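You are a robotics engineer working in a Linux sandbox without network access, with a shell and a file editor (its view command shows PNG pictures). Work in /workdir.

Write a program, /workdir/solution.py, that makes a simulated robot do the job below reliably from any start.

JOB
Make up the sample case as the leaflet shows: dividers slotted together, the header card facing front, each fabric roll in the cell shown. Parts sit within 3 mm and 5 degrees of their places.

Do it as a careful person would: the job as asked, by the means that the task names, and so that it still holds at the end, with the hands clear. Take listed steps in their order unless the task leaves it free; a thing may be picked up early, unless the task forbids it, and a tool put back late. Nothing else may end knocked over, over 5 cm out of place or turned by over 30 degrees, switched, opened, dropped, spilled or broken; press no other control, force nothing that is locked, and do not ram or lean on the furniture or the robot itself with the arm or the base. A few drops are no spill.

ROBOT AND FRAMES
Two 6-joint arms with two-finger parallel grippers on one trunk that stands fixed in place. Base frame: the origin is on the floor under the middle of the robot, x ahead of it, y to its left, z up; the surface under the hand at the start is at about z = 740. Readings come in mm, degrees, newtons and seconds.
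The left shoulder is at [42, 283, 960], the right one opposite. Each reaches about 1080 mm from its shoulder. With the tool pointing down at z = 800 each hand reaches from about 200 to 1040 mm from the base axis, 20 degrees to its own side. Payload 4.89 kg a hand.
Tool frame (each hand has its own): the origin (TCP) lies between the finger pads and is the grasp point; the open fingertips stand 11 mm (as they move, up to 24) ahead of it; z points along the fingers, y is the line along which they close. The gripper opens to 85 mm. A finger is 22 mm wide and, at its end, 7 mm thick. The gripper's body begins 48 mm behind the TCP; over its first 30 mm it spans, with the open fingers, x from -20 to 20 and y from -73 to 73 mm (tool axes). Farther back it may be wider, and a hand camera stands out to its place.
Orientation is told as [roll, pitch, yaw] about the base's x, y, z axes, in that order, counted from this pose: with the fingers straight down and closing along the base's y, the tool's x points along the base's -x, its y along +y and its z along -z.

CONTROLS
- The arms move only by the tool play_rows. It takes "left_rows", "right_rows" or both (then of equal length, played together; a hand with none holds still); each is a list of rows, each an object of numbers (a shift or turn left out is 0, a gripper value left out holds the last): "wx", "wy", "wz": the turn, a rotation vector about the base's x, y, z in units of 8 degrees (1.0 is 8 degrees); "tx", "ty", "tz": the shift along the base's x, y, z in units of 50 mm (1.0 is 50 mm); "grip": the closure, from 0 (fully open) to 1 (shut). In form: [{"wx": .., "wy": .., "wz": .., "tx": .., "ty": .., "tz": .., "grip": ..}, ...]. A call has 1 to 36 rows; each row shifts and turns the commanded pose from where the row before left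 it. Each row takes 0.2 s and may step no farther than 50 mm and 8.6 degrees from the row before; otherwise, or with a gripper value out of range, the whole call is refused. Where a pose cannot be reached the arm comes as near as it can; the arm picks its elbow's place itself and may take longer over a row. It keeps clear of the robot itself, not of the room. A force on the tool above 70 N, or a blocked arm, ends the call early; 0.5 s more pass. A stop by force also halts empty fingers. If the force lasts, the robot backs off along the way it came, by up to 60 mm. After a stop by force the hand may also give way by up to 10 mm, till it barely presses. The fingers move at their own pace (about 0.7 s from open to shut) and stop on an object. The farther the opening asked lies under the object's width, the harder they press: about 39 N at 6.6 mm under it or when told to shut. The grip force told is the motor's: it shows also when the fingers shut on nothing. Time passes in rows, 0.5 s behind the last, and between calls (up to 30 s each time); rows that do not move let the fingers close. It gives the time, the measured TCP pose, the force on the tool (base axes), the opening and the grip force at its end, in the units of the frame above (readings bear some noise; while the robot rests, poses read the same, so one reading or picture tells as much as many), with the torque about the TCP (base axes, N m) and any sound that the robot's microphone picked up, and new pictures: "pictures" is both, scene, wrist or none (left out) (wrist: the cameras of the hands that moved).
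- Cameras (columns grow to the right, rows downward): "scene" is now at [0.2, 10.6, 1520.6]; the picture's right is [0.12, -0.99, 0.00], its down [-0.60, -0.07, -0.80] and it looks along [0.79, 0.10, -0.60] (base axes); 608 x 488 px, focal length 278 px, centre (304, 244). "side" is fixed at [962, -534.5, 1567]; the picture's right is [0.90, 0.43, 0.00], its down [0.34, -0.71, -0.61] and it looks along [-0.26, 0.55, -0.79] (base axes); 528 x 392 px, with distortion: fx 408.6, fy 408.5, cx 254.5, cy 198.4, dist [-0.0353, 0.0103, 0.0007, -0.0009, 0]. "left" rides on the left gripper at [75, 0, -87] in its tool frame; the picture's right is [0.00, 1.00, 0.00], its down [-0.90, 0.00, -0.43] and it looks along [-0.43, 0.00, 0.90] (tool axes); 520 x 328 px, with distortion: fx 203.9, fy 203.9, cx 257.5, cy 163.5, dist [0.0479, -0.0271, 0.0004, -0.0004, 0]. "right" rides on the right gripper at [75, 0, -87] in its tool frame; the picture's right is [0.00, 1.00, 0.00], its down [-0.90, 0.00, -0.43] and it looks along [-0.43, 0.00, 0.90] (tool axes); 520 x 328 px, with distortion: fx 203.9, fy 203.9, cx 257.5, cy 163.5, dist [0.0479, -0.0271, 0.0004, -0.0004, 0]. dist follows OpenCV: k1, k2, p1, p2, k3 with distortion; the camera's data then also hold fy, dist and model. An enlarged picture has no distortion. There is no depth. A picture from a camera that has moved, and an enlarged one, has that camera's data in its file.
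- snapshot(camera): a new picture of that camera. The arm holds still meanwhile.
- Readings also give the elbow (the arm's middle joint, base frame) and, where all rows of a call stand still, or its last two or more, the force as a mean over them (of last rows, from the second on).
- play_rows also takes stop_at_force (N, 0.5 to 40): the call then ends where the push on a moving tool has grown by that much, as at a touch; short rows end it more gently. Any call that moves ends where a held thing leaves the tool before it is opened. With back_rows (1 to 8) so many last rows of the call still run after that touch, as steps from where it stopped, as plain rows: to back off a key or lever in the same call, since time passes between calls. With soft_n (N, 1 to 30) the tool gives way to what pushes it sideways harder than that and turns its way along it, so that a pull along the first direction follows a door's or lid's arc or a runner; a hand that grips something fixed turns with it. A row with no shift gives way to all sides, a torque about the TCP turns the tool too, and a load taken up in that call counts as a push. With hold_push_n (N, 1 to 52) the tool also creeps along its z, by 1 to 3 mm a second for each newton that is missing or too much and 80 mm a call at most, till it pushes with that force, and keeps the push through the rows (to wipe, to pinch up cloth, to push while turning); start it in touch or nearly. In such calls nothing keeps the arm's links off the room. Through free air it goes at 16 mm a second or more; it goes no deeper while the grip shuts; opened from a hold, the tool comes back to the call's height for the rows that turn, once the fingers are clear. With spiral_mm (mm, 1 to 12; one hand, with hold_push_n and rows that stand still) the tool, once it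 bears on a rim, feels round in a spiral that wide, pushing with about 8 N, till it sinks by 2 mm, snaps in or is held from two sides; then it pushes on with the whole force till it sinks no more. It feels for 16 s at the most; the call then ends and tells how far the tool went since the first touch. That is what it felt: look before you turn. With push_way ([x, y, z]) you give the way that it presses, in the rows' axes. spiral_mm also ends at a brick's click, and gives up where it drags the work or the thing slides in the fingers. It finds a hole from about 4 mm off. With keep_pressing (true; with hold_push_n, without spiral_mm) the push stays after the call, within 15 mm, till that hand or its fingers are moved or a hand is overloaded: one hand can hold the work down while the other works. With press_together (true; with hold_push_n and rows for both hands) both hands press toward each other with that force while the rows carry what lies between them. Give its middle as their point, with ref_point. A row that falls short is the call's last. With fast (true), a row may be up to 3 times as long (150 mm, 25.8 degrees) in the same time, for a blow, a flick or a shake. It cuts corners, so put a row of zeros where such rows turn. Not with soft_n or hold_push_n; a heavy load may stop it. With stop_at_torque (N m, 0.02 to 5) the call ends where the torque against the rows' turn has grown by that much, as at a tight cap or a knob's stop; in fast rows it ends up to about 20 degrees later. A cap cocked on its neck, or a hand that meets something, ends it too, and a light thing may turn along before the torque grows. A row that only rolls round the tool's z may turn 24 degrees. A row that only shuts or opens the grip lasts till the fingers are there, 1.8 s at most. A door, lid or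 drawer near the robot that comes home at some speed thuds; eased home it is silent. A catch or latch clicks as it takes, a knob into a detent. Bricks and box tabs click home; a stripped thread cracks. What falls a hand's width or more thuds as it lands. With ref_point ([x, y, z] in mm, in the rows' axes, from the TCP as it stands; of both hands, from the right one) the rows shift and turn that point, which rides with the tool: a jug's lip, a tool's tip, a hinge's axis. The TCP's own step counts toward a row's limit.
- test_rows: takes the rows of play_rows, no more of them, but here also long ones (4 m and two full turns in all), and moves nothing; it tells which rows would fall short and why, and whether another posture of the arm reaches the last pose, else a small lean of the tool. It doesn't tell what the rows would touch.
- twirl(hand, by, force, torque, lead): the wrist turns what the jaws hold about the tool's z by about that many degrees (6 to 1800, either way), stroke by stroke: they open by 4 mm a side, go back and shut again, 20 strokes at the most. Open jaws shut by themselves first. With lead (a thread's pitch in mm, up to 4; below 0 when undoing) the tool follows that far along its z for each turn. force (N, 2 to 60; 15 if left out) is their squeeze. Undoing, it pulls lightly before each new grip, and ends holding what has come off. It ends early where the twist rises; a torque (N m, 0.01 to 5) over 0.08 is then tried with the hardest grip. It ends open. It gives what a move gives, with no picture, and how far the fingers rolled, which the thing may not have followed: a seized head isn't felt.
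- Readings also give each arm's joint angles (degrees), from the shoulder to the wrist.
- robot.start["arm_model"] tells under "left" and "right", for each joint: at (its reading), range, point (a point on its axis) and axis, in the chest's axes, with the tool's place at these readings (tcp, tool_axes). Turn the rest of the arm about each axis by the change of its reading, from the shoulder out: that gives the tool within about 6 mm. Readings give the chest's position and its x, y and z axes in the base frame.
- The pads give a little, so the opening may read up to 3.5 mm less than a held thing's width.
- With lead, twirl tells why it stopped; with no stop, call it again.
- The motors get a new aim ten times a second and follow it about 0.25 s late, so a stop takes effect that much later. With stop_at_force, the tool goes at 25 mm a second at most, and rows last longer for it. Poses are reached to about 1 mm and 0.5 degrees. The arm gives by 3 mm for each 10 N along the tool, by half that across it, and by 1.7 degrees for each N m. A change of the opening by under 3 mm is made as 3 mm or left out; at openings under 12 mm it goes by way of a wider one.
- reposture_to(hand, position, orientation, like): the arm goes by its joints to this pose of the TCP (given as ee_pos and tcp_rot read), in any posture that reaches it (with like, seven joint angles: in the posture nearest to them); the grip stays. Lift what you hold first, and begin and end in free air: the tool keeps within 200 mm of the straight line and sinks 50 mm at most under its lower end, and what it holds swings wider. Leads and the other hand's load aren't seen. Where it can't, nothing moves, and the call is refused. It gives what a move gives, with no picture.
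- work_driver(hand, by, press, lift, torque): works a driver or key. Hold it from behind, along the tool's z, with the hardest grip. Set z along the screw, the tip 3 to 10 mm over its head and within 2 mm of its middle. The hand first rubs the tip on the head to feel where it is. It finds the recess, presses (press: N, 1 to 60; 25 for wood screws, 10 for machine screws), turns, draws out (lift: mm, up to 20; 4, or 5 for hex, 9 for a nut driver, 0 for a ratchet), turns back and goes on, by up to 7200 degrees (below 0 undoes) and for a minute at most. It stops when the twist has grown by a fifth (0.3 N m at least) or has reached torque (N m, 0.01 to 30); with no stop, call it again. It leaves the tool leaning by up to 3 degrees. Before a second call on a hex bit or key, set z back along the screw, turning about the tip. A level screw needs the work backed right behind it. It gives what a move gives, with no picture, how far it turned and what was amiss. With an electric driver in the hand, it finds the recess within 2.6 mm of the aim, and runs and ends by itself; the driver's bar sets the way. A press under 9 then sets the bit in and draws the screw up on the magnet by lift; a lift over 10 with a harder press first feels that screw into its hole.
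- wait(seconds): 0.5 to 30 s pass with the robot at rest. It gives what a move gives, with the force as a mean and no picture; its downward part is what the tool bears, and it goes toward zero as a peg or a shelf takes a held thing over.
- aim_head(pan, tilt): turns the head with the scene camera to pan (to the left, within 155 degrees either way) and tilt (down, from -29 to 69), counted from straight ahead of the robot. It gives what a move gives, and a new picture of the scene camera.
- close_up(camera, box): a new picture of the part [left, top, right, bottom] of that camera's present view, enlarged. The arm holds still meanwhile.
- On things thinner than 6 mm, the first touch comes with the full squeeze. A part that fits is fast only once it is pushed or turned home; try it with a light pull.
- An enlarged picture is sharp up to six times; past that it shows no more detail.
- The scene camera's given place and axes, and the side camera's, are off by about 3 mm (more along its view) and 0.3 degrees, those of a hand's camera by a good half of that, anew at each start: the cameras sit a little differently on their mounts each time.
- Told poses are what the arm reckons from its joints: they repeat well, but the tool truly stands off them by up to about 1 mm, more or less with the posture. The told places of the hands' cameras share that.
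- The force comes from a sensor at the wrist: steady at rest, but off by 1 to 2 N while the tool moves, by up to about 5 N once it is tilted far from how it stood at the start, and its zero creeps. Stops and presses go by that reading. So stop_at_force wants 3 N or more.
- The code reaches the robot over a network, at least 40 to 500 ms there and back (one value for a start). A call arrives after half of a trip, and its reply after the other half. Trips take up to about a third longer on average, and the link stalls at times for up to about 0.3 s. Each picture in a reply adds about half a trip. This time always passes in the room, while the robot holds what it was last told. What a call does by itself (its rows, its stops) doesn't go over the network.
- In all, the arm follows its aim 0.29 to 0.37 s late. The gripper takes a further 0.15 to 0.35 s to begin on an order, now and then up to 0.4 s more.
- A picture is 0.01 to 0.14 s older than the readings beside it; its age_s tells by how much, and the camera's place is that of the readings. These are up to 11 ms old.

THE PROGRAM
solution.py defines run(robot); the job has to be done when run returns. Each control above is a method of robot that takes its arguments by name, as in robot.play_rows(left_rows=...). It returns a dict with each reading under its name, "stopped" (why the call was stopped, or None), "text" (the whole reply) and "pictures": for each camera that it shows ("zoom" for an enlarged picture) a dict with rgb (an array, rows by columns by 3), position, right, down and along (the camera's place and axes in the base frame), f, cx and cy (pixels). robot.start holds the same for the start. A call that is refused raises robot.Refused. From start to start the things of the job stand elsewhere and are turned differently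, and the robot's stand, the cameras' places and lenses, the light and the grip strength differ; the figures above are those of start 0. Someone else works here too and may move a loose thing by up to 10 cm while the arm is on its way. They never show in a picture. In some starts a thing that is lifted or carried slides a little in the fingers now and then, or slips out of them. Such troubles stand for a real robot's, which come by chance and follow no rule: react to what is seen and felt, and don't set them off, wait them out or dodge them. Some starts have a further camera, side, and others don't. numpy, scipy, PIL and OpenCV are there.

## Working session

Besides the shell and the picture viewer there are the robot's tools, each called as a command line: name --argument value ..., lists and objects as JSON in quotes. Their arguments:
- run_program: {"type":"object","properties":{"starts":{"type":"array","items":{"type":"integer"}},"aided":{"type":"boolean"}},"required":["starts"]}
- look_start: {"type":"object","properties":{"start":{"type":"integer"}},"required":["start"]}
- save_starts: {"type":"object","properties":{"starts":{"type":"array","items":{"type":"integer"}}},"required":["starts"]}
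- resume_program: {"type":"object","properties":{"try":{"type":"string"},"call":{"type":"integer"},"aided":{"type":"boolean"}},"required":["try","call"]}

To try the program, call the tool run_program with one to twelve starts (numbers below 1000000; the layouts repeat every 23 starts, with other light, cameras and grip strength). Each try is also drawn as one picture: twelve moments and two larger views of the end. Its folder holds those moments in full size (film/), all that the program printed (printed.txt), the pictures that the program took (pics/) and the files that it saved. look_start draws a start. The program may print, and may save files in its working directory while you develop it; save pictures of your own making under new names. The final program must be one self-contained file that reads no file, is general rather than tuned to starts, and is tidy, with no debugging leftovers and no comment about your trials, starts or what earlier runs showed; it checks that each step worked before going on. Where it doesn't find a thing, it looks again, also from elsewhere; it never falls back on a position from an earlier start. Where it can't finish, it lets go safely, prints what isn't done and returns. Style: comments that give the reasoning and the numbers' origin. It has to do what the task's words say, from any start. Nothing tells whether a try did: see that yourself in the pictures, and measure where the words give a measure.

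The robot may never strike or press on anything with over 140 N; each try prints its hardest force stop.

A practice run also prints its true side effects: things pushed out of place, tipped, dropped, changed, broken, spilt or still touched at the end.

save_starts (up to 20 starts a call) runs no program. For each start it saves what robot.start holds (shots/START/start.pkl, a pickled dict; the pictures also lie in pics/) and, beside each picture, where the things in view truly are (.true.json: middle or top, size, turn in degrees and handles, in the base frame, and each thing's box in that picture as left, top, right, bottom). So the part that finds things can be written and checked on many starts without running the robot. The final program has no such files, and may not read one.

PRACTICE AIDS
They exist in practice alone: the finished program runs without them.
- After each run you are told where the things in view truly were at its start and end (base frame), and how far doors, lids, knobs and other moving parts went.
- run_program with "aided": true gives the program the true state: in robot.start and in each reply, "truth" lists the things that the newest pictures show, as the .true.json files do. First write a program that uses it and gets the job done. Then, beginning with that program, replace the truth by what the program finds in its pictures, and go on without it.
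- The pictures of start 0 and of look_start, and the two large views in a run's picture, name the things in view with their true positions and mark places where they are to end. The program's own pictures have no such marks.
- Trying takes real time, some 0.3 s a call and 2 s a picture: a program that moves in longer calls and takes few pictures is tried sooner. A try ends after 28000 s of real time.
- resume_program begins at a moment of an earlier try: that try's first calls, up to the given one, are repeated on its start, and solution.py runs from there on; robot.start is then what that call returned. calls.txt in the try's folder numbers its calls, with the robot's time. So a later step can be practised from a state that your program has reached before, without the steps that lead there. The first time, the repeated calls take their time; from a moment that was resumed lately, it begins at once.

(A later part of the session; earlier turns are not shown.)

run_program --starts '[46,47,48,49,50,51]'

```text
start 46: the program ran to its end; ended at 544 s after 269 calls; force stops 0; side effects: none; picture: runs/010_start46/film.png
truly, at the start (base frame, mm): sample case middle [789.0, -10.0, 769.0], turned -101.0 degrees; long divider middle [647.0, 182.0, 768.0], turned -57.0 degrees; cross divider middle [714.0, 226.0, 768.0], turned -57.0 degrees; long divider middle [680.0, 204.0, 768.0], turned -57.0 degrees; cross divider middle [747.0, 248.0, 768.0], turned -57.0 degrees; header card middle [778.0, 269.0, 810.0], turned -57.0 degrees; fabric roll middle [735.0, -219.0, 775.0], turned -89.0 degrees; fabric roll middle [891.0, -292.0, 775.0], turned -79.0 degrees; fabric roll middle [646.0, -127.0, 775.0], turned -95.0 degrees; fabric roll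 middle [831.0, -163.0, 775.0], turned -94.0 degrees; fabric roll middle [611.0, -289.0, 775.0], turned -86.0 degrees; fabric roll middle [931.0, -217.0, 775.0], turned -113.0 degrees; fabric roll middle [619.0, -230.0, 775.0], turned -87.0 degrees; fabric roll middle [683.0, -308.0, 775.0], turned 111.0 degrees; fabric roll middle [721.0, -163.0, 775.0], turned -92.0 degrees; slotted block middle [714.0, 226.0, 750.0], turned -57.0 degrees
truly, at the end (base frame, mm): sample case middle [790.0, -10.0, 769.0], turned -101.0 degrees; long divider middle [808.0, -13.0, 767.0], turned -101.0 degrees; cross divider middle [781.0, -34.0, 767.0], turned 169.0 degrees; long divider middle [762.0, -4.0, 767.0], turned -101.0 degrees; cross divider middle [790.0, 16.0, 767.0], turned 170.0 degrees; header card middle [866.0, -23.0, 809.0], turned -101.0 degrees; fabric roll middle [840.0, 32.0, 782.0], turned -116.0 degrees; fabric roll middle [830.0, -18.0, 782.0], turned -59.0 degrees; fabric roll middle [821.0, -68.0, 782.0], turned -92.0 degrees; fabric roll middle [794.0, 41.0, 782.0], turned -83.0 degrees; fabric roll middle [785.0, -9.0, 782.0], turned -80.0 degrees; fabric roll middle [776.0, -59.0, 782.0], turned -97.0 degrees; fabric roll middle [748.0, 49.0, 782.0], turned -76.0 degrees; fabric roll middle [739.0, -1.0, 782.0], turned 130.0 degrees; fabric roll middle [729.0, -50.0, 782.0], turned -85.0 degrees
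done

start 47: the program ran to its end; ended at 133 s after 77 calls; force stops 0; side effects: none; picture: runs/010_start47/film.png
truly, at the start (base frame, mm): sample case middle [785.0, 23.0, 769.0], turned -87.0 degrees; long divider middle [791.0, 243.0, 768.0], turned -90.0 degrees; cross divider middle [871.0, 243.0, 768.0], turned -90.0 degrees; long divider middle [831.0, 243.0, 768.0], turned -90.0 degrees; cross divider middle [911.0, 243.0, 768.0], turned -90.0 degrees; header card middle [948.0, 243.0, 810.0], turned -90.0 degrees; fabric roll middle [792.0, -208.0, 775.0], turned -98.0 degrees; fabric roll middle [890.0, -324.0, 775.0], turned -81.0 degrees; fabric roll middle [641.0, -59.0, 775.0], turned -58.0 degrees; fabric roll middle [946.0, -117.0, 775.0], turned 148.0 degrees; fabric roll middle [670.0, -266.0, 775.0], turned -77.0 degrees; fabric roll middle [976.0, -184.0, 775.0], turned -99.0 degrees; fabric roll middle [668.0, -153.0, 775.0], turned -107.0 degrees; fabric roll middle [803.0, -332.0, 775.0], turned -59.0 degrees; fabric roll middle [837.0, -143.0, 775.0], turned -75.0 degrees; slotted block middle [871.0, 243.0, 750.0], turned -90.0 degrees
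truly, at the end (base frame, mm): sample case middle [785.0, 23.0, 769.0], turned -87.0 degrees; long divider middle [803.0, 25.0, 767.0], turned -87.0 degrees; cross divider middle [871.0, 243.0, 768.0], turned -90.0 degrees; long divider middle [757.0, 22.0, 767.0], turned -87.0 degrees; cross divider middle [911.0, 243.0, 768.0], turned -90.0 degrees; header card middle [946.0, 243.0, 810.0], turned -90.0 degrees; fabric roll middle [792.0, -208.0, 775.0], turned -98.0 degrees; fabric roll middle [890.0, -324.0, 775.0], turned -81.0 degrees; fabric roll middle [641.0, -59.0, 775.0], turned -58.0 degrees; fabric roll middle [946.0, -117.0, 775.0], turned 148.0 degrees; fabric roll middle [670.0, -266.0, 775.0], turned -77.0 degrees; fabric roll middle [976.0, -184.0, 775.0], turned -99.0 degrees; fabric roll middle [668.0, -153.0, 775.0], turned -107.0 degrees; fabric roll middle [803.0, -332.0, 775.0], turned -59.0 degrees; fabric roll middle [837.0, -143.0, 775.0], turned -75.0 degrees
not done: the card part is not in its slot
TROUBLE fit_part (('card', 77.0, 0.0, 90.0), 4) the card part is not in its slot
TROUBLE fit_part (('card', 77.0, 0.0, 90.0), 4) the card part is not in its slot
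TROUBLE fit_part (('card', 77.0, 0.0, 90.0), 4) the card part is not in its slot
TROUBLE fit_part (('card', 77.0, 0.0, 90.0), 4) the card part is not in its slot

start 48: the program ran to its end; ended at 14 s after 6 calls; force stops 0; side effects: none; picture: runs/010_start48/film.png
truly, at the start (base frame, mm): sample case middle [835.0, 128.0, 769.0], turned 91.0 degrees; long divider middle [762.0, 384.0, 768.0], turned -111.0 degrees; cross divider middle [836.0, 355.0, 768.0], turned -111.0 degrees; long divider middle [799.0, 369.0, 768.0], turned -111.0 degrees; cross divider middle [874.0, 340.0, 768.0], turned -111.0 degrees; header card middle [908.0, 326.0, 810.0], turned -111.0 degrees; fabric roll middle [928.0, -131.0, 775.0], turned -88.0 degrees; fabric roll middle [940.0, -195.0, 775.0], turned -76.0 degrees; fabric roll middle [791.0, -114.0, 775.0], turned -96.0 degrees; fabric roll middle [934.0, -30.0, 775.0], turned -97.0 degrees; fabric roll middle [630.0, -189.0, 775.0], turned -64.0 degrees; fabric roll middle [857.0, -118.0, 775.0], turned 61.0 degrees; fabric roll middle [706.0, -152.0, 775.0], turned -82.0 degrees; fabric roll middle [825.0, -190.0, 775.0], turned -74.0 degrees; fabric roll middle [681.0, -28.0, 775.0], turned -54.0 degrees; slotted block middle [836.0, 355.0, 750.0], turned -111.0 degrees
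truly, at the end (base frame, mm): sample case middle [835.0, 128.0, 769.0], turned 91.0 degrees; long divider middle [762.0, 384.0, 768.0], turned -111.0 degrees; cross divider middle [836.0, 355.0, 768.0], turned -111.0 degrees; long divider middle [799.0, 369.0, 768.0], turned -111.0 degrees; cross divider middle [874.0, 340.0, 768.0], turned -111.0 degrees; header card middle [908.0, 326.0, 810.0], turned -111.0 degrees; fabric roll middle [928.0, -131.0, 775.0], turned -88.0 degrees; fabric roll middle [940.0, -195.0, 775.0], turned -76.0 degrees; fabric roll middle [791.0, -114.0, 775.0], turned -96.0 degrees; fabric roll middle [934.0, -30.0, 775.0], turned -97.0 degrees; fabric roll middle [630.0, -189.0, 775.0], turned -64.0 degrees; fabric roll middle [857.0, -118.0, 775.0], turned 61.0 degrees; fabric roll middle [706.0, -152.0, 775.0], turned -82.0 degrees; fabric roll middle [825.0, -190.0, 775.0], turned -74.0 degrees; fabric roll middle [681.0, -28.0, 775.0], turned -54.0 degrees
not done: a roll is missing

start 49: the program ran to its end; ended at 428 s after 293 calls; force stops 0; side effects: none; picture: runs/010_start49/film.png
truly, at the start (base frame, mm): sample case middle [852.0, 106.0, 769.0], turned -90.0 degrees; long divider middle [844.0, 379.0, 768.0], turned -123.0 degrees; cross divider middle [911.0, 335.0, 768.0], turned -123.0 degrees; long divider middle [877.0, 357.0, 768.0], turned -123.0 degrees; cross divider middle [944.0, 313.0, 768.0], turned -123.0 degrees; header card middle [975.0, 293.0, 810.0], turned -123.0 degrees; fabric roll middle [811.0, -133.0, 775.0], turned -86.0 degrees; fabric roll middle [883.0, -230.0, 775.0], turned -51.0 degrees; fabric roll middle [622.0, 56.0, 775.0], turned -98.0 degrees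; fabric roll middle [896.0, -58.0, 775.0], turned -99.0 degrees; fabric roll middle [648.0, -190.0, 775.0], turned -40.0 degrees; fabric roll middle [988.0, -103.0, 775.0], turned -119.0 degrees; fabric roll middle [723.0, -130.0, 775.0], turned -95.0 degrees; fabric roll middle [812.0, -236.0, 775.0], turned -94.0 degrees; fabric roll middle [821.0, -51.0, 775.0], turned -89.0 degrees; slotted block middle [911.0, 335.0, 750.0], turned -123.0 degrees
truly, at the end (base frame, mm): sample case middle [854.0, 106.0, 769.0], turned -90.0 degrees; long divider middle [873.0, 105.0, 767.0], turned -90.0 degrees; cross divider middle [849.0, 80.0, 767.0], turned 180.0 degrees; long divider middle [826.0, 106.0, 767.0], turned -90.0 degrees; cross divider middle [849.0, 131.0, 767.0], turned 180.0 degrees; header card middle [931.0, 107.0, 809.0], turned -90.0 degrees; fabric roll middle [896.0, 156.0, 782.0], turned -63.0 degrees; fabric roll middle [895.0, 105.0, 782.0], turned -24.0 degrees; fabric roll middle [895.0, 54.0, 782.0], turned -98.0 degrees; fabric roll middle [848.0, 156.0, 782.0], turned -82.0 degrees; fabric roll middle [847.0, 106.0, 782.0], turned -21.0 degrees; fabric roll middle [848.0, 55.0, 782.0], turned -98.0 degrees; fabric roll middle [802.0, 156.0, 782.0], turned -78.0 degrees; fabric roll middle [801.0, 106.0, 782.0], turned -68.0 degrees; fabric roll middle [801.0, 55.0, 782.0], turned -75.0 degrees
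done

start 50: the program ran to its end; ended at 175 s after 90 calls; force stops 0; side effects: none; picture: runs/010_start50/film.png
truly, at the start (base frame, mm): sample case middle [830.0, -20.0, 769.0], turned -89.0 degrees; long divider middle [773.0, 182.0, 768.0], turned -76.0 degrees; cross divider middle [850.0, 202.0, 768.0], turned -76.0 degrees; long divider middle [811.0, 192.0, 768.0], turned -76.0 degrees; cross divider middle [889.0, 212.0, 768.0], turned -76.0 degrees; header card middle [925.0, 221.0, 810.0], turned -76.0 degrees; fabric roll middle [866.0, -278.0, 775.0], turned -91.0 degrees; fabric roll middle [920.0, -337.0, 775.0], turned -82.0 degrees; fabric roll middle [756.0, -171.0, 775.0], turned 103.0 degrees; fabric roll middle [925.0, -166.0, 775.0], turned -97.0 degrees; fabric roll middle [702.0, -255.0, 775.0], turned 165.0 degrees; fabric roll middle [927.0, -253.0, 775.0], turned -68.0 degrees; fabric roll middle [780.0, -320.0, 775.0], turned -114.0 degrees; fabric roll middle [856.0, -375.0, 775.0], turned -91.0 degrees; fabric roll middle [826.0, -219.0, 775.0], turned -92.0 degrees; slotted block middle [850.0, 202.0, 750.0], turned -76.0 degrees
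truly, at the end (base frame, mm): sample case middle [831.0, -20.0, 769.0], turned -83.0 degrees; long divider middle [850.0, -18.0, 767.0], turned -83.0 degrees; cross divider middle [854.0, 203.0, 768.0], turned -76.0 degrees; long divider middle [803.0, -24.0, 767.0], turned -83.0 degrees; cross divider middle [892.0, 213.0, 768.0], turned -76.0 degrees; header card middle [926.0, 222.0, 810.0], turned -76.0 degrees; fabric roll middle [866.0, -278.0, 775.0], turned -91.0 degrees; fabric roll middle [920.0, -337.0, 775.0], turned -82.0 degrees; fabric roll middle [756.0, -171.0, 775.0], turned 103.0 degrees; fabric roll middle [925.0, -166.0, 775.0], turned -97.0 degrees; fabric roll middle [702.0, -255.0, 775.0], turned 165.0 degrees; fabric roll middle [927.0, -253.0, 775.0], turned -68.0 degrees; fabric roll middle [780.0, -320.0, 775.0], turned -114.0 degrees; fabric roll middle [856.0, -375.0, 775.0], turned -91.0 degrees; fabric roll middle [826.0, -219.0, 775.0], turned -92.0 degrees
not done: the card part is not in its slot
TROUBLE fit_part (('card', 77.0, 0.0, 90.0), 4) the card part is not in its slot
TROUBLE fit_part (('card', 77.0, 0.0, 90.0), 4) the card part is not in its slot
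TROUBLE fit_part (('card', 77.0, 0.0, 90.0), 4) the card part is not in its slot
TROUBLE fit_part (('card', 77.0, 0.0, 90.0), 4) the card part is not in its slot

start 51: the program ran to its end; ended at 141 s after 81 calls; force stops 0; side effects: none; picture: runs/010_start51/film.png
truly, at the start (base frame, mm): sample case middle [890.0, 70.0, 769.0], turned -96.0 degrees; long divider middle [697.0, 263.0, 768.0], turned -81.0 degrees; cross divider middle [776.0, 277.0, 768.0], turned -81.0 degrees; long divider middle [736.0, 270.0, 768.0], turned -81.0 degrees; cross divider middle [815.0, 283.0, 768.0], turned -81.0 degrees; header card middle [852.0, 289.0, 810.0], turned -81.0 degrees; fabric roll middle [849.0, -165.0, 775.0], turned -121.0 degrees; fabric roll middle [1019.0, -153.0, 775.0], turned -96.0 degrees; fabric roll middle [676.0, 29.0, 775.0], turned -122.0 degrees; fabric roll middle [946.0, -110.0, 775.0], turned -92.0 degrees; fabric roll middle [690.0, -257.0, 775.0], turned 137.0 degrees; fabric roll middle [917.0, -176.0, 775.0], turned -104.0 degrees; fabric roll middle [763.0, -178.0, 775.0], turned -63.0 degrees; fabric roll middle [928.0, -246.0, 775.0], turned -72.0 degrees; fabric roll middle [788.0, -91.0, 775.0], turned 61.0 degrees; slotted block middle [776.0, 277.0, 750.0], turned -81.0 degrees
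truly, at the end (base frame, mm): sample case middle [866.0, 69.0, 769.0], turned -78.0 degrees; long divider middle [884.0, 73.0, 767.0], turned -78.0 degrees; cross divider middle [776.0, 276.0, 768.0], turned -81.0 degrees; long divider middle [839.0, 64.0, 767.0], turned -78.0 degrees; cross divider middle [815.0, 283.0, 768.0], turned -81.0 degrees; header card middle [852.0, 289.0, 810.0], turned -81.0 degrees; fabric roll middle [849.0, -165.0, 775.0], turned -121.0 degrees; fabric roll middle [1019.0, -153.0, 775.0], turned -96.0 degrees; fabric roll middle [676.0, 29.0, 775.0], turned -122.0 degrees; fabric roll middle [946.0, -110.0, 775.0], turned -92.0 degrees; fabric roll middle [690.0, -257.0, 775.0], turned 137.0 degrees; fabric roll middle [917.0, -176.0, 775.0], turned -104.0 degrees; fabric roll middle [763.0, -178.0, 775.0], turned -63.0 degrees; fabric roll middle [928.0, -246.0, 775.0], turned -72.0 degrees; fabric roll middle [788.0, -91.0, 775.0], turned 61.0 degrees
not done: a roll is missing
TROUBLE fit_part (('card', 77.0, 0.0, 90.0), 4) the card part is not in its slot
TROUBLE fit_part (('card', 77.0, 0.0, 90.0), 4) a roll is missing
TROUBLE fit_part (('card', 77.0, 0.0, 90.0), 4) a roll is missing
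TROUBLE fit_part (('card', 77.0, 0.0, 90.0), 4) a roll is missing
```

```bash
cd /workdir && ls && wc -l src/*.py x_dbg.py && cat build.sh && cat x_dbg.py && cat dv.py
```

```text
base0.py
build.sh
cat.py
dv.py
lib.py
mont.py
pics
runs
shots
show_truth.py
solution.py
src
start0
t_block.py
t_cal.py
t_case.py
t_leaf.py
t_leaf0.py
t_leaf1.py
t_plan.py
tools.py
v
x_dbg.py
x_parts.py
  162 src/10_head.py
  226 src/20_view.py
   65 src/30_case.py
   77 src/35_block.py
   94 src/40_rolls.py
   56 src/45_leaflet.py
  182 src/50_arm.py
  158 src/60_plan.py
  412 src/70_job.py
   21 x_dbg.py
 1453 total
#!/bin/bash
cd /workdir; cat src/[0-9]*.py > lib.py; cp lib.py solution.py
for f in "$@"; do cat $f >> solution.py; done
python3 -c "import ast;ast.parse(open('solution.py').read())"


import pickle
np.set_printoptions(suppress=True, linewidth=200, precision=2)
LOG = []
def say(*a):
    line = ' '.join(str(np.round(x, 2) if isinstance(x, (float, np.floating)) else x) for x in a)
    LOG.append(line)
    with open('log.txt', 'a') as f: f.write(line + '\n')
DATA = {}
def keep(name, view, arm, **more):
    while name in DATA: name += "'"
    DATA[name] = dict(view=view.__dict__ | dict(blockers=[], rgb=view.rgb.astype(np.uint8)), pose=arm.pose.copy(), gap=arm.gap, mount=arm.mount, **more)
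    pickle.dump(DATA[name], open(name + '.pkl', 'wb'))
def diagnose(job):
    if job.head is not None and not (job.left.held or job.right.held):
        for arm in (job.left, job.right): job.park(arm)
        keep('trouble', job.scene((800, 20, RIM), 340), job.left)
def summary(job):
    for l in LOG:
        if l[:4] in ('TROU', 'DROP'): print(l[:150].replace('\n', ' '))
from lib import *
import pickle,glob,os
from PIL import Image
np.set_printoptions(suppress=True,linewidth=200,precision=2)
def mkview(d):
    v=View.__new__(View); v.__dict__.update(d['view']); v.rgb=v.rgb.astype(np.float32); return v
def loadrun(r):
    if os.path.exists(f'runs/{r}/data.pkl'): return pickle.load(open(f'runs/{r}/data.pkl','rb'))
    return {os.path.basename(f)[:-4]:pickle.load(open(f,'rb')) for f in sorted(glob.glob(f'runs/{r}/*.pkl'))}
def dump(v,f,pts=None,scale=1):
    im=cv2.resize(v.rgb.astype(np.uint8),None,fx=scale,fy=scale,interpolation=cv2.INTER_CUBIC)
    if pts is not None:
        for p in (v.project(pts)+0.5)*scale-0.5: cv2.circle(im,(int(round(p[0])),int(round(p[1]))),1,(0,255,255),-1)
    Image.fromarray(im).save(f)
```

```bash
cd /workdir && cat src/10_head.py src/20_view.py src/30_case.py
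```

```text
"""Make up the sample case as its leaflet shows.

The leaflet's order is kept: the two long dividers, then the header card and the
two cross dividers, then the nine fabric rolls.  The left hand first draws the
case round and into the reach of both arms and then does the flat parts; the
right hand does the rolls.  Everything is found afresh in pictures, by fitting
the edges of its known shape, right before it is touched, and looked at again
afterwards.  Lengths are in mm, angles in degrees, forces in N.
"""
import functools
import itertools

import cv2
import numpy as np
from scipy import ndimage
from scipy.optimize import least_squares, linear_sum_assignment
from scipy.spatial.transform import Rotation

UP = np.array([0.0, 0.0, 1.0])
TABLE = 740.0                      # the top's height, as the task gives it

# The case, measured in enlarged pictures.  Its own x runs from the name plate
# (front) to the card's slot (back), its y to the left; z is the base frame's.
FLOOR, RIM, LIP = TABLE + 7.0, TABLE + 47.5, TABLE + 59.0
CASE_X, CASE_Y = 85.0, 86.0        # half the outer length and width
INNER_FRONT, INNER_BACK, INNER_Y = -74.0, 64.0, 75.0
SLOT_FRONT, SLOT_BACK, SLOT_Y = 75.0, 79.0, 61.0
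LONG_X = (18.5, -28.5)             # the grooves of the long dividers
CROSS_Y = (25.5, -25.5)            # and of the cross dividers
MOUTH, GROOVE_DEPTH = 6.4, 5.0     # a groove flares to this width at the rim
CELL_X, CELL_Y = (42.0, -5.0, -52.0), (51.0, 0.0, -51.0)

# The slotted block that the flat parts come in.  Its own x runs across the
# slots toward the card, whose print faces the dividers.
BLOCK_X, BLOCK_Y, BLOCK_TOP, SLOT_FLOOR = 100.0, 50.0, TABLE + 20.0, TABLE + 8.0
THICK = 3.0                        # every flat part
SIZE = {'long': (159.0, 40.0), 'cross': (147.0, 40.0), 'card': (120.0, 125.0)}
RACKED = (('long', -80.0), ('long', -40.0), ('cross', 0.0), ('cross', 40.0), ('card', 80.0))
CARD_LEAN = -6.0                   # the card's top hangs over by its play in the slot

ROLL_R, ROLL_H = 20.0, 70.0
BAND, BAND_R = (26.6, 43.4), 20.5  # the paper band's edges, from a roll's end, and its radius

# The leaflet is an A3 sheet on a leaning stand.  DISCS are the middles of the
# nine discs of its plan "from above", row by row from the card's end.
SHEET, SHEET_LEAN, DISC_R = (420.0, 297.0), 30.0, 12.0
DISCS = np.array([(135.0 + 31.0 * j, 62.0 + 28.7 * i) for i in (1, 0, -1) for j in (-1, 0, 1)])


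class Trouble(Exception):
    """A step did not work out."""


# ---------------------------------------------------------------- geometry

def turn(axis, degrees):
    c, s = np.cos(np.radians(degrees)), np.sin(np.radians(degrees))
    return np.array({'x': [[1, 0, 0], [0, c, -s], [0, s, c]], 'y': [[c, 0, s], [0, 1, 0], [-s, 0, c]],
                     'z': [[c, -s, 0], [s, c, 0], [0, 0, 1]]}[axis])


def wrap(degrees, period=360.0):
    return (degrees + period / 2) % period - period / 2


def unit(v):
    return v / np.maximum(np.linalg.norm(v, axis=-1, keepdims=True), 1e-9)


def heading(v):
    return float(np.degrees(np.arctan2(v[1], v[0])))


def way(degrees):
    return turn('z', degrees)[:, 0]


def origin_of(pose):
    """A thing on the table has the pose (x, y, yaw).  A fourth number, if
    given, is how much higher than expected a camera sees it."""
    return np.array([pose[0], pose[1], pose[3] if len(pose) > 3 else 0.0])


def placed(pose, points):
    """A thing's own points, in the base frame."""
    return np.asarray(points, float) @ turn('z', pose[2]).T + origin_of(pose)


def within(pose, points):
    """The inverse of placed."""
    return (np.asarray(points, float) - origin_of(pose)) @ turn('z', pose[2])


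class Box:
    """An oriented box, for lines of sight and for clearances."""

    def __init__(self, low, high, origin=(0.0, 0.0, 0.0), axes=np.eye(3)):
        low, high = np.minimum(low, high).astype(float), np.maximum(low, high).astype(float)
        self.axes, self.half = axes, (high - low) / 2
        self.middle = np.asarray(origin, float) + axes @ ((high + low) / 2)

    @classmethod
    def at(cls, pose, low, high):
        return cls(low, high, origin_of(pose), turn('z', pose[2]))

    def distance(self, points):
        d = np.abs((points - self.middle) @ self.axes) - self.half
        return np.linalg.norm(np.maximum(d, 0), axis=-1) + np.minimum(d.max(-1), 0)

    def hides(self, eye, points, margin):
        start = (eye - self.middle) @ self.axes
        ray = (points - eye) @ self.axes + 1e-9
        a, b = (-self.half - margin - start) / ray, (self.half + margin - start) / ray
        enter, leave = np.minimum(a, b).max(-1), np.maximum(a, b).min(-1)
        return (enter < leave) & (enter < 1) & (leave > 0)

    def skin(self, step):
        ticks = [np.linspace(-h, h, int(2 * h / step) + 2) for h in self.half]
        p = np.stack(np.meshgrid(*ticks), -1).reshape(-1, 3)
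        return p[(np.abs(p) > self.half - 1e-6).any(1)] @ self.axes.T + self.middle


class Post:
    """A standing roll, for lines of sight and for clearances."""

    def __init__(self, xy, foot=TABLE):
        self.xy, self.foot = np.asarray(xy[:2], float), foot

    def distance(self, points):
        d = np.stack([np.linalg.norm(points[..., :2] - self.xy, axis=-1) - ROLL_R,
                      points[..., 2] - self.foot - ROLL_H], -1)
        return np.linalg.norm(np.maximum(d, 0), axis=-1) + np.minimum(d.max(-1), 0)

    def hides(self, eye, points, margin):
        ray = points - eye
        t = (self.xy - eye[:2]) @ ray[..., :2].T / np.maximum((ray[..., :2] ** 2).sum(-1), 1e-9)
        under_top = (self.foot + ROLL_H + margin - eye[2]) / np.minimum(ray[..., 2], -1e-6)
        nearest = eye[:2] + np.clip(t, under_top, 1)[..., None] * ray[..., :2]
        return (under_top < 1) & (np.linalg.norm(nearest - self.xy, axis=-1) < ROLL_R + margin)


def fingertip(gap):
    """How far the tips stand ahead of the TCP: they swing on 57.5 mm links,
    from 11 mm when open to 24 mm when shut."""
    return float(np.sqrt(57.5 ** 2 - (gap / 2 - 5.5) ** 2) - 33.0)


def hand_boxes(gap, origin=(0.0, 0.0, 0.0), axes=np.eye(3)):
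    """The gripper's outline, measured in one hand's pictures of the other."""
    y, tip, elbow = gap / 2, fingertip(gap), 62.0 + 0.13 * gap
    finger = [((-11, y, tip - 38), (11, y + 7, tip)),                       # pad
              ((-7, y + 7, tip - 40), (7, y + 12.5, tip - 6)),              # its backing
              ((-14, y, tip - 58), (14, y + 29, tip - 39)),                 # knuckle
              ((-18, min(y, 12), -85), (18, y + 14, tip - 56)),             # inner link
              ((-10, y + 14, tip - 72), (10, (y + 29 + elbow) / 2, tip - 58)),
              ((-10, y + 14, -95), (10, elbow, tip - 72))]                  # outer link
    parts = finger + [((a[0], -a[1], a[2]), (b[0], -b[1], b[2])) for a, b in finger]
    parts += [((-20, -42, -95), (20, 42, -48)), ((-38, -38, -240), (38, 38, -92)),
              ((-58, -20, -122), (-35, 20, -80)), ((38, -10, -126), (70, 10, -100)),
              ((68, -14, -116), (97, 14, -80))]                             # camera
    return [Box(a, b, origin, axes) for a, b in parts]


# ---------------------------------------------------------------- pictures

class View:
    """A picture with its camera.  `mount` corrects the camera's told place
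    (three shifts in mm, three turns in degrees, along its own axes), and
    `blockers` are things that are known to stand in the line of sight."""

    def __init__(self, picture, mount=np.zeros(6), blockers=()):
        self.rgb = np.asarray(picture['rgb'], np.float32)
        self.height, self.width = self.rgb.shape[:2]
        self.told_eye = np.array(picture['position'], float)
        self.told_axes = np.array([picture[k] for k in ('right', 'down', 'along')], float)
        self.f = np.array([picture['f'], picture.get('fy', picture['f'])], float)
        self.centre = np.array([picture['cx'], picture['cy']], float) - 0.5
        self.dist = picture.get('dist')
        self.blockers = list(blockers)
        self.remount(mount)

    def remount(self, mount):
        self.eye = self.told_eye + mount[:3] @ self.told_axes
        self.axes = Rotation.from_rotvec(mount[3:], degrees=True).as_matrix() @ self.told_axes

    def project(self, points):
        d = (np.asarray(points, float) - self.eye) @ self.axes.T
        xy = d[..., :2] / np.maximum(d[..., 2:], 1.0)
        if self.dist is not None:
            k1, k2, p1, p2, k3 = self.dist
            x, y = xy[..., 0], xy[..., 1]
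            r2 = np.minimum(x * x + y * y, 2.5)     # the lens model ends at the picture's corner
            g = 1 + r2 * (k1 + r2 * (k2 + r2 * k3))
            xy = np.stack([x * g + 2 * p1 * x * y + p2 * (r2 + 2 * x * x),
                           y * g + p1 * (r2 + 2 * y * y) + 2 * p2 * x * y], -1)
        return xy * self.f + self.centre

    def mm_per_pixel(self, points):
        return (np.asarray(points, float) - self.eye) @ self.axes[2] / self.f[0]

    def shows(self, points, border=2.0, margin=2.0):
        points = np.asarray(points, float)
        flat = points.reshape(-1, 3)
        px = self.project(flat)
        seen = (px > border).all(1) & (px < [self.width - 1 - border, self.height - 1 - border]).all(1)
        for thing in self.blockers:
            seen[seen] = ~thing.hides(self.eye, flat[seen], margin)
        return seen.reshape(points.shape[:-1])

    def pixels(self, px, image=None):
        image = self.rgb if image is None else image
        grid = np.clip(px, -9, 9999).reshape(len(px), -1, 2).astype(np.float32)
        values = cv2.remap(image, grid, None, cv2.INTER_LINEAR, borderMode=cv2.BORDER_REPLICATE)
        return values.reshape(px.shape[:-1] + image.shape[2:])

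    def colours(self, points):
        return self.pixels(self.project(points))

    def silhouette(self, boxes):
        mask = np.zeros((self.height, self.width), np.uint8)
        for box in boxes:
            corners = np.round(16 * self.project(box.skin(1e4)).clip(-3000, 3000)).astype(np.int32)
            cv2.fillConvexPoly(mask, cv2.convexHull(corners), 1, shift=4)
        return mask > 0


class Plan:
    """A square of the table's plan, onto which pictures are redrawn at a given
    height: what lies at that height then shows in its true shape and place."""

    def __init__(self, middle, half, step):
        self.step = step
        ticks = np.arange(-half, half + step / 2, step)
        self.xy = np.stack(np.meshgrid(middle[0] + ticks, middle[1] + ticks), -1)

    def draw(self, view, z):
        points = np.dstack([self.xy, np.full(self.xy.shape[:2], z)])
        coarser = self.step / max(float(view.mm_per_pixel(points[len(points) // 2, len(points) // 2])), 0.05)
        image = cv2.GaussianBlur(view.rgb, (0, 0), float(np.clip(0.4 * coarser, 0.3, 4.0)))
        return view.pixels(view.project(points), image), view.shows(points)

    def slopes(self, view, z):
        """The direction in which the red channel rises (wood and card are
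        brighter in it than the mat), with strong edges counting no more than
        fair ones."""
        image, seen = self.draw(view, z)
        red = np.log(image[..., 0] + 20)
        g = np.dstack([cv2.Sobel(red, cv2.CV_32F, 1, 0), cv2.Sobel(red, cv2.CV_32F, 0, 1)]) / 8
        g /= np.sqrt((g ** 2).sum(-1, keepdims=True) + 0.05 ** 2)
        return g * seen[..., None]

    def peaks(self, score, count, apart):
        """Row and column of the best local maxima, the best first."""
        tops = np.argwhere(score == ndimage.maximum_filter(score, int(apart / self.step) | 1))
        return tops[np.argsort(-score[tops[:, 0], tops[:, 1]])[:count]]


def stamp(offsets, values):
    """A correlation kernel that holds `values` at these offsets (in pixels)."""
    n = int(np.abs(offsets).max()) + 2
    kernel = np.zeros((2 * n + 1, 2 * n + 1), np.float32)
    low = np.floor(offsets + n).astype(int)
    for corner in ((0, 0), (0, 1), (1, 0), (1, 1)):
        share = np.prod(1 - np.abs(offsets + n - low - corner), axis=1)
        np.add.at(kernel, (low[:, 1] + corner[1], low[:, 0] + corner[0]), share * values)
    return kernel


def correlate(image, kernel):
    return cv2.filter2D(np.ascontiguousarray(image, np.float32), -1, kernel, borderType=cv2.BORDER_CONSTANT)


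class Edges:
    """Short pieces of a thing's edges: each has a point, the edge's direction
    and the direction across it toward the brighter (or the thing's own) side."""

    def __init__(self, points=np.zeros((0, 3)), along=np.zeros((0, 3)), inward=np.zeros((0, 3))):
        self.points, self.along, self.inward = points, along, inward

    @classmethod
    def line(cls, a, b, inward, step=4.0):
        a, b = np.array(a, float), np.array(b, float)
        n = max(1, int(round(np.linalg.norm(b - a) / step)))
        points = a + (np.arange(n)[:, None] + 0.5) / n * (b - a)
        return cls(points, np.tile(unit(b - a), (n, 1)), np.tile(np.array(inward, float), (n, 1)))

    def __add__(self, other):
        return Edges(*[np.vstack(pair) for pair in zip(self.arrays(), other.arrays())])

    def __getitem__(self, which):
        return Edges(*[a[which] for a in self.arrays()])

    def __len__(self):
        return len(self.points)

    def arrays(self):
        return self.points, self.along, self.inward

    def moved(self, origin, axes):
        return Edges(self.points @ axes.T + origin, self.along @ axes.T, self.inward @ axes.T)

    def at(self, pose):
        return self.moved(origin_of(pose), turn('z', pose[2]))


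def search(view, edges, middle, half, yaws, step=2.0, count=4):
    """The likeliest poses, within `half` of `middle`, of a thing on the table
    whose upper faces have these level edges."""
    size = np.linalg.norm(edges.points[:, :2], axis=1).max()
    plan = Plan(middle, half + size, step)
    levels = np.unique(edges.points[:, 2])
    slopes = [plan.slopes(view, z) for z in levels]
    scores = []
    for yaw in yaws:
        turned, score = edges.at((0.0, 0.0, yaw)), 0.0
        for z, g in zip(levels, slopes):
            part = turned[edges.points[:, 2] == z]
            for k in (0, 1):
                score = score + correlate(g[..., k], stamp(part.points[:, :2] / step, part.inward[:, k]))
        scores.append(score / len(edges))
    best, which = np.max(scores, 0), np.argmax(scores, 0)
    best[np.abs(plan.xy - middle[:2]).max(-1) > half] = -1
    return [np.append(plan.xy[i, j], yaws[which[i, j]]) for i, j in plan.peaks(best, count, 16.0)]


def rising_red(profiles):
    """How clearly each profile steps up in red toward its inward end."""
    red = profiles[..., 0]
    return np.gradient(red, axis=1) / (red.max(1, keepdims=True) + 20)


def trace(view, edges, reach, response=rising_red, width=1.5, floor=0.01):
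    """Look across each edge piece, up to `reach` mm either way, for the real
    edge.  Gives the pixels found, the normals there, which pieces were in view
    and which of them showed an edge."""
    px = view.project(edges.points)
    tangent = view.project(edges.points + 0.5 * width * edges.along) - px
    normal = unit(tangent) @ np.array([[0.0, 1.0], [-1.0, 0.0]])
    normal *= np.where(((view.project(edges.points + 0.5 * edges.inward) - px) * normal).sum(1) < 0, -1, 1)[:, None]
    span = np.maximum(reach / np.maximum(view.mm_per_pixel(edges.points), 0.02), 1.5)
    n = int(np.ceil(np.percentile(span, 90))) + 3
    t = np.arange(-n, n + 0.25, 0.5)
    grid = (px[:, None, None] + t[None, :, None, None] * normal[:, None, None]
            + np.linspace(-2, 2, 5)[None, None, :, None] * tangent[:, None, None])
    profiles = ndimage.gaussian_filter1d(view.pixels(grid).mean(2), 1.6, axis=1, mode='nearest')
    r = 2 * response(profiles)
    crest = np.zeros(r.shape, bool)
    crest[:, 1:-1] = (r[:, 1:-1] >= r[:, :-2]) & (r[:, 1:-1] > r[:, 2:])
    near = 1 - 0.5 * (t / span[:, None]) ** 2       # of two like edges, the nearer one
    k = np.clip(np.argmax(np.where(crest & (np.abs(t) <= span[:, None]), r * near, -1), 1), 1, len(t) - 2)
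    i = np.arange(len(k))
    a, b, c = r[i, k - 1], r[i, k], r[i, k + 1]
    offset = t[k] + 0.25 * (a - c) / np.minimum(a - 2 * b + c, -1e-9)
    seen = view.shows(edges.points, border=4.0)
    found = seen & crest[i, k] & (np.abs(t[k]) <= span) & (b > floor)
    return px + np.where(found, offset, 0.0)[:, None] * normal, normal, seen, found


class Fit:
    """Moves a model's parameters until its edges lie on those of the picture.
    `spread` is how far each may stray from its guess where the picture does not
    tell.  `support` is the share of the edges in view that were then found in
    their place, and `error` is each parameter's standard error."""

    def __init__(self, view, model, guess, spread, reaches=(4.0, 2.5, 1.5), **tracing):
        guess, spread = np.array(guess, float), np.array(spread, float)
        self.value = guess
        for reach in reaches:
            edges = model(self.value)
            px, normal, seen, found = trace(view, edges, reach, **tracing)
            mm = view.mm_per_pixel(edges.points)
            noise = np.maximum(0.1 * reach, 0.4 * mm)

            def misses(value):
                return ((view.project(model(value).points) - px) * normal).sum(1) * mm / noise * found

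            def cost(value):
                m = misses(value)
                return np.append(np.sign(m) * np.sqrt(np.log1p(m * m)), (value - guess) / spread)

            self.value = least_squares(cost, self.value, method='lm', x_scale=spread, max_nfev=120).x
        self.seen, self.good = seen, found & (np.abs(misses(self.value)) < 2.5)
        self.support = self.good.sum() / max(seen.sum(), 1)
        self.pixels, self.normals = px, normal
        slope = np.array([(misses(self.value + 0.01 * d) - misses(self.value))[self.good] / 0.01
                          for d in np.eye(len(guess))])
        self.error = np.sqrt(np.diag(np.linalg.inv(slope @ slope.T + np.diag(spread ** -2.0))))


# ---------------------------------------------------------------- the case

def case_edges():
    """The edges of the rim's and the lip's upper faces."""
    line, e = Edges.line, Edges()
    front, half = -CASE_X, MOUTH / 2
    e += line((front, 3 - CASE_Y, RIM), (front, CASE_Y - 3, RIM), (1, 0, 0))
    e += line((SLOT_FRONT, 3 - SLOT_Y, RIM), (SLOT_FRONT, SLOT_Y - 3, RIM), (-1, 0, 0))
    e += line((CASE_X, 3 - CASE_Y, LIP), (CASE_X, CASE_Y - 3, LIP), (-1, 0, 0))
    for side in (1, -1):
        e += line((front + 3, side * CASE_Y, RIM), (SLOT_FRONT - 3, side * CASE_Y, RIM), (0, -side, 0))
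        stops = (INNER_BACK + half,) + LONG_X + (INNER_FRONT - half,)
        for a, b in zip(stops, stops[1:]):
            e += line((a - half - 2, side * INNER_Y, RIM), (b + half + 2, side * INNER_Y, RIM), (0, side, 0))
        wall = INNER_BACK if side > 0 else INNER_FRONT
        stops = (INNER_Y + half,) + CROSS_Y + (-INNER_Y - half,)
        for a, b in zip(stops, stops[1:]):
            e += line((wall, a - half - 2, RIM), (wall, b + half + 2, RIM), (side, 0, 0))
        for k, flank in itertools.product((0, 1), (1, -1)):
            x, y = LONG_X[k] + flank * half, CROSS_Y[k] + flank * half
            e += line((x, side * (INNER_Y + 1), RIM), (x, side * (INNER_Y + 4), RIM), (flank, 0, 0), 1.5)
            e += line((wall + side, y, RIM), (wall + 4 * side, y, RIM), (0, flank, 0), 1.5)
    return e


CASE_EDGES = case_edges()


def woodiness(rgb):
    """Whether a colour is a brown: clearly more red than green than blue."""
    r, g, b = np.moveaxis(np.log(rgb + 10), -1, 0)
    return (r - b > 0.3) & (r - g > 0.1) & (g > b)


def case_boxes(pose):
    return [Box.at(pose, (-CASE_X, -CASE_Y, TABLE), (CASE_X, CASE_Y, RIM)),
            Box.at(pose, (SLOT_BACK, -CASE_Y, TABLE), (CASE_X, CASE_Y, LIP))]


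def fit_case(view, guess, reaches=(4.0, 2.5, 1.5, 1.2), more=Edges(), height=2.0):
    """`more` are the edges of what is already in it, and `height` is how far the
    camera may be mistaken about its own height."""
    fit = Fit(view, (CASE_EDGES + more).at, np.append(guess[:3], 0.0), (20.0, 20.0, 10.0, height), reaches)
    rim = CASE_EDGES.at(fit.value)[fit.seen[:len(CASE_EDGES)]]
    fit.wood = woodiness(view.colours(rim.points + 2 * rim.inward)).mean() if len(rim) else 0.0
    return fit


def find_case(view, middle, half, yaws=np.arange(-180.0, 180.0, 3.0)):
    """The best fit of the case near `middle`.  Its rim is nearly square, so the
    likeliest place is fitted in every quarter turn that `yaws` allows; the lip
    then tells them apart, as only one outline covers all the wood and no mat."""
    fits = [fit_case(view, pose) for pose in search(view, CASE_EDGES, np.array(middle[:2]), half, yaws)]
    best = max(fits, key=lambda fit: fit.good.sum() * fit.wood)
    rim_middle, fits = placed(best.value, (CELL_X[1], 0, 0)), [best]
    for yaw in best.value[2] + np.array([90.0, 180.0, -90.0]):
        if np.abs(wrap(yaw - yaws)).min() < 5:
            fits.append(fit_case(view, np.append((rim_middle - CELL_X[1] * way(yaw))[:2], wrap(yaw))))
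    wood = np.where(woodiness(view.rgb), 1.0, -1.0)
    cover = np.array([wood[view.silhouette(case_boxes(fit.value))].sum() for fit in fits])
    # Two per cent of the outline weigh as much as a tenth of the edges.
    pixels = (2 * CASE_X / view.mm_per_pixel(rim_middle + RIM * UP)) ** 2
    return fits[int(np.argmax(5 * cover / pixels + [fit.support for fit in fits]))]
```

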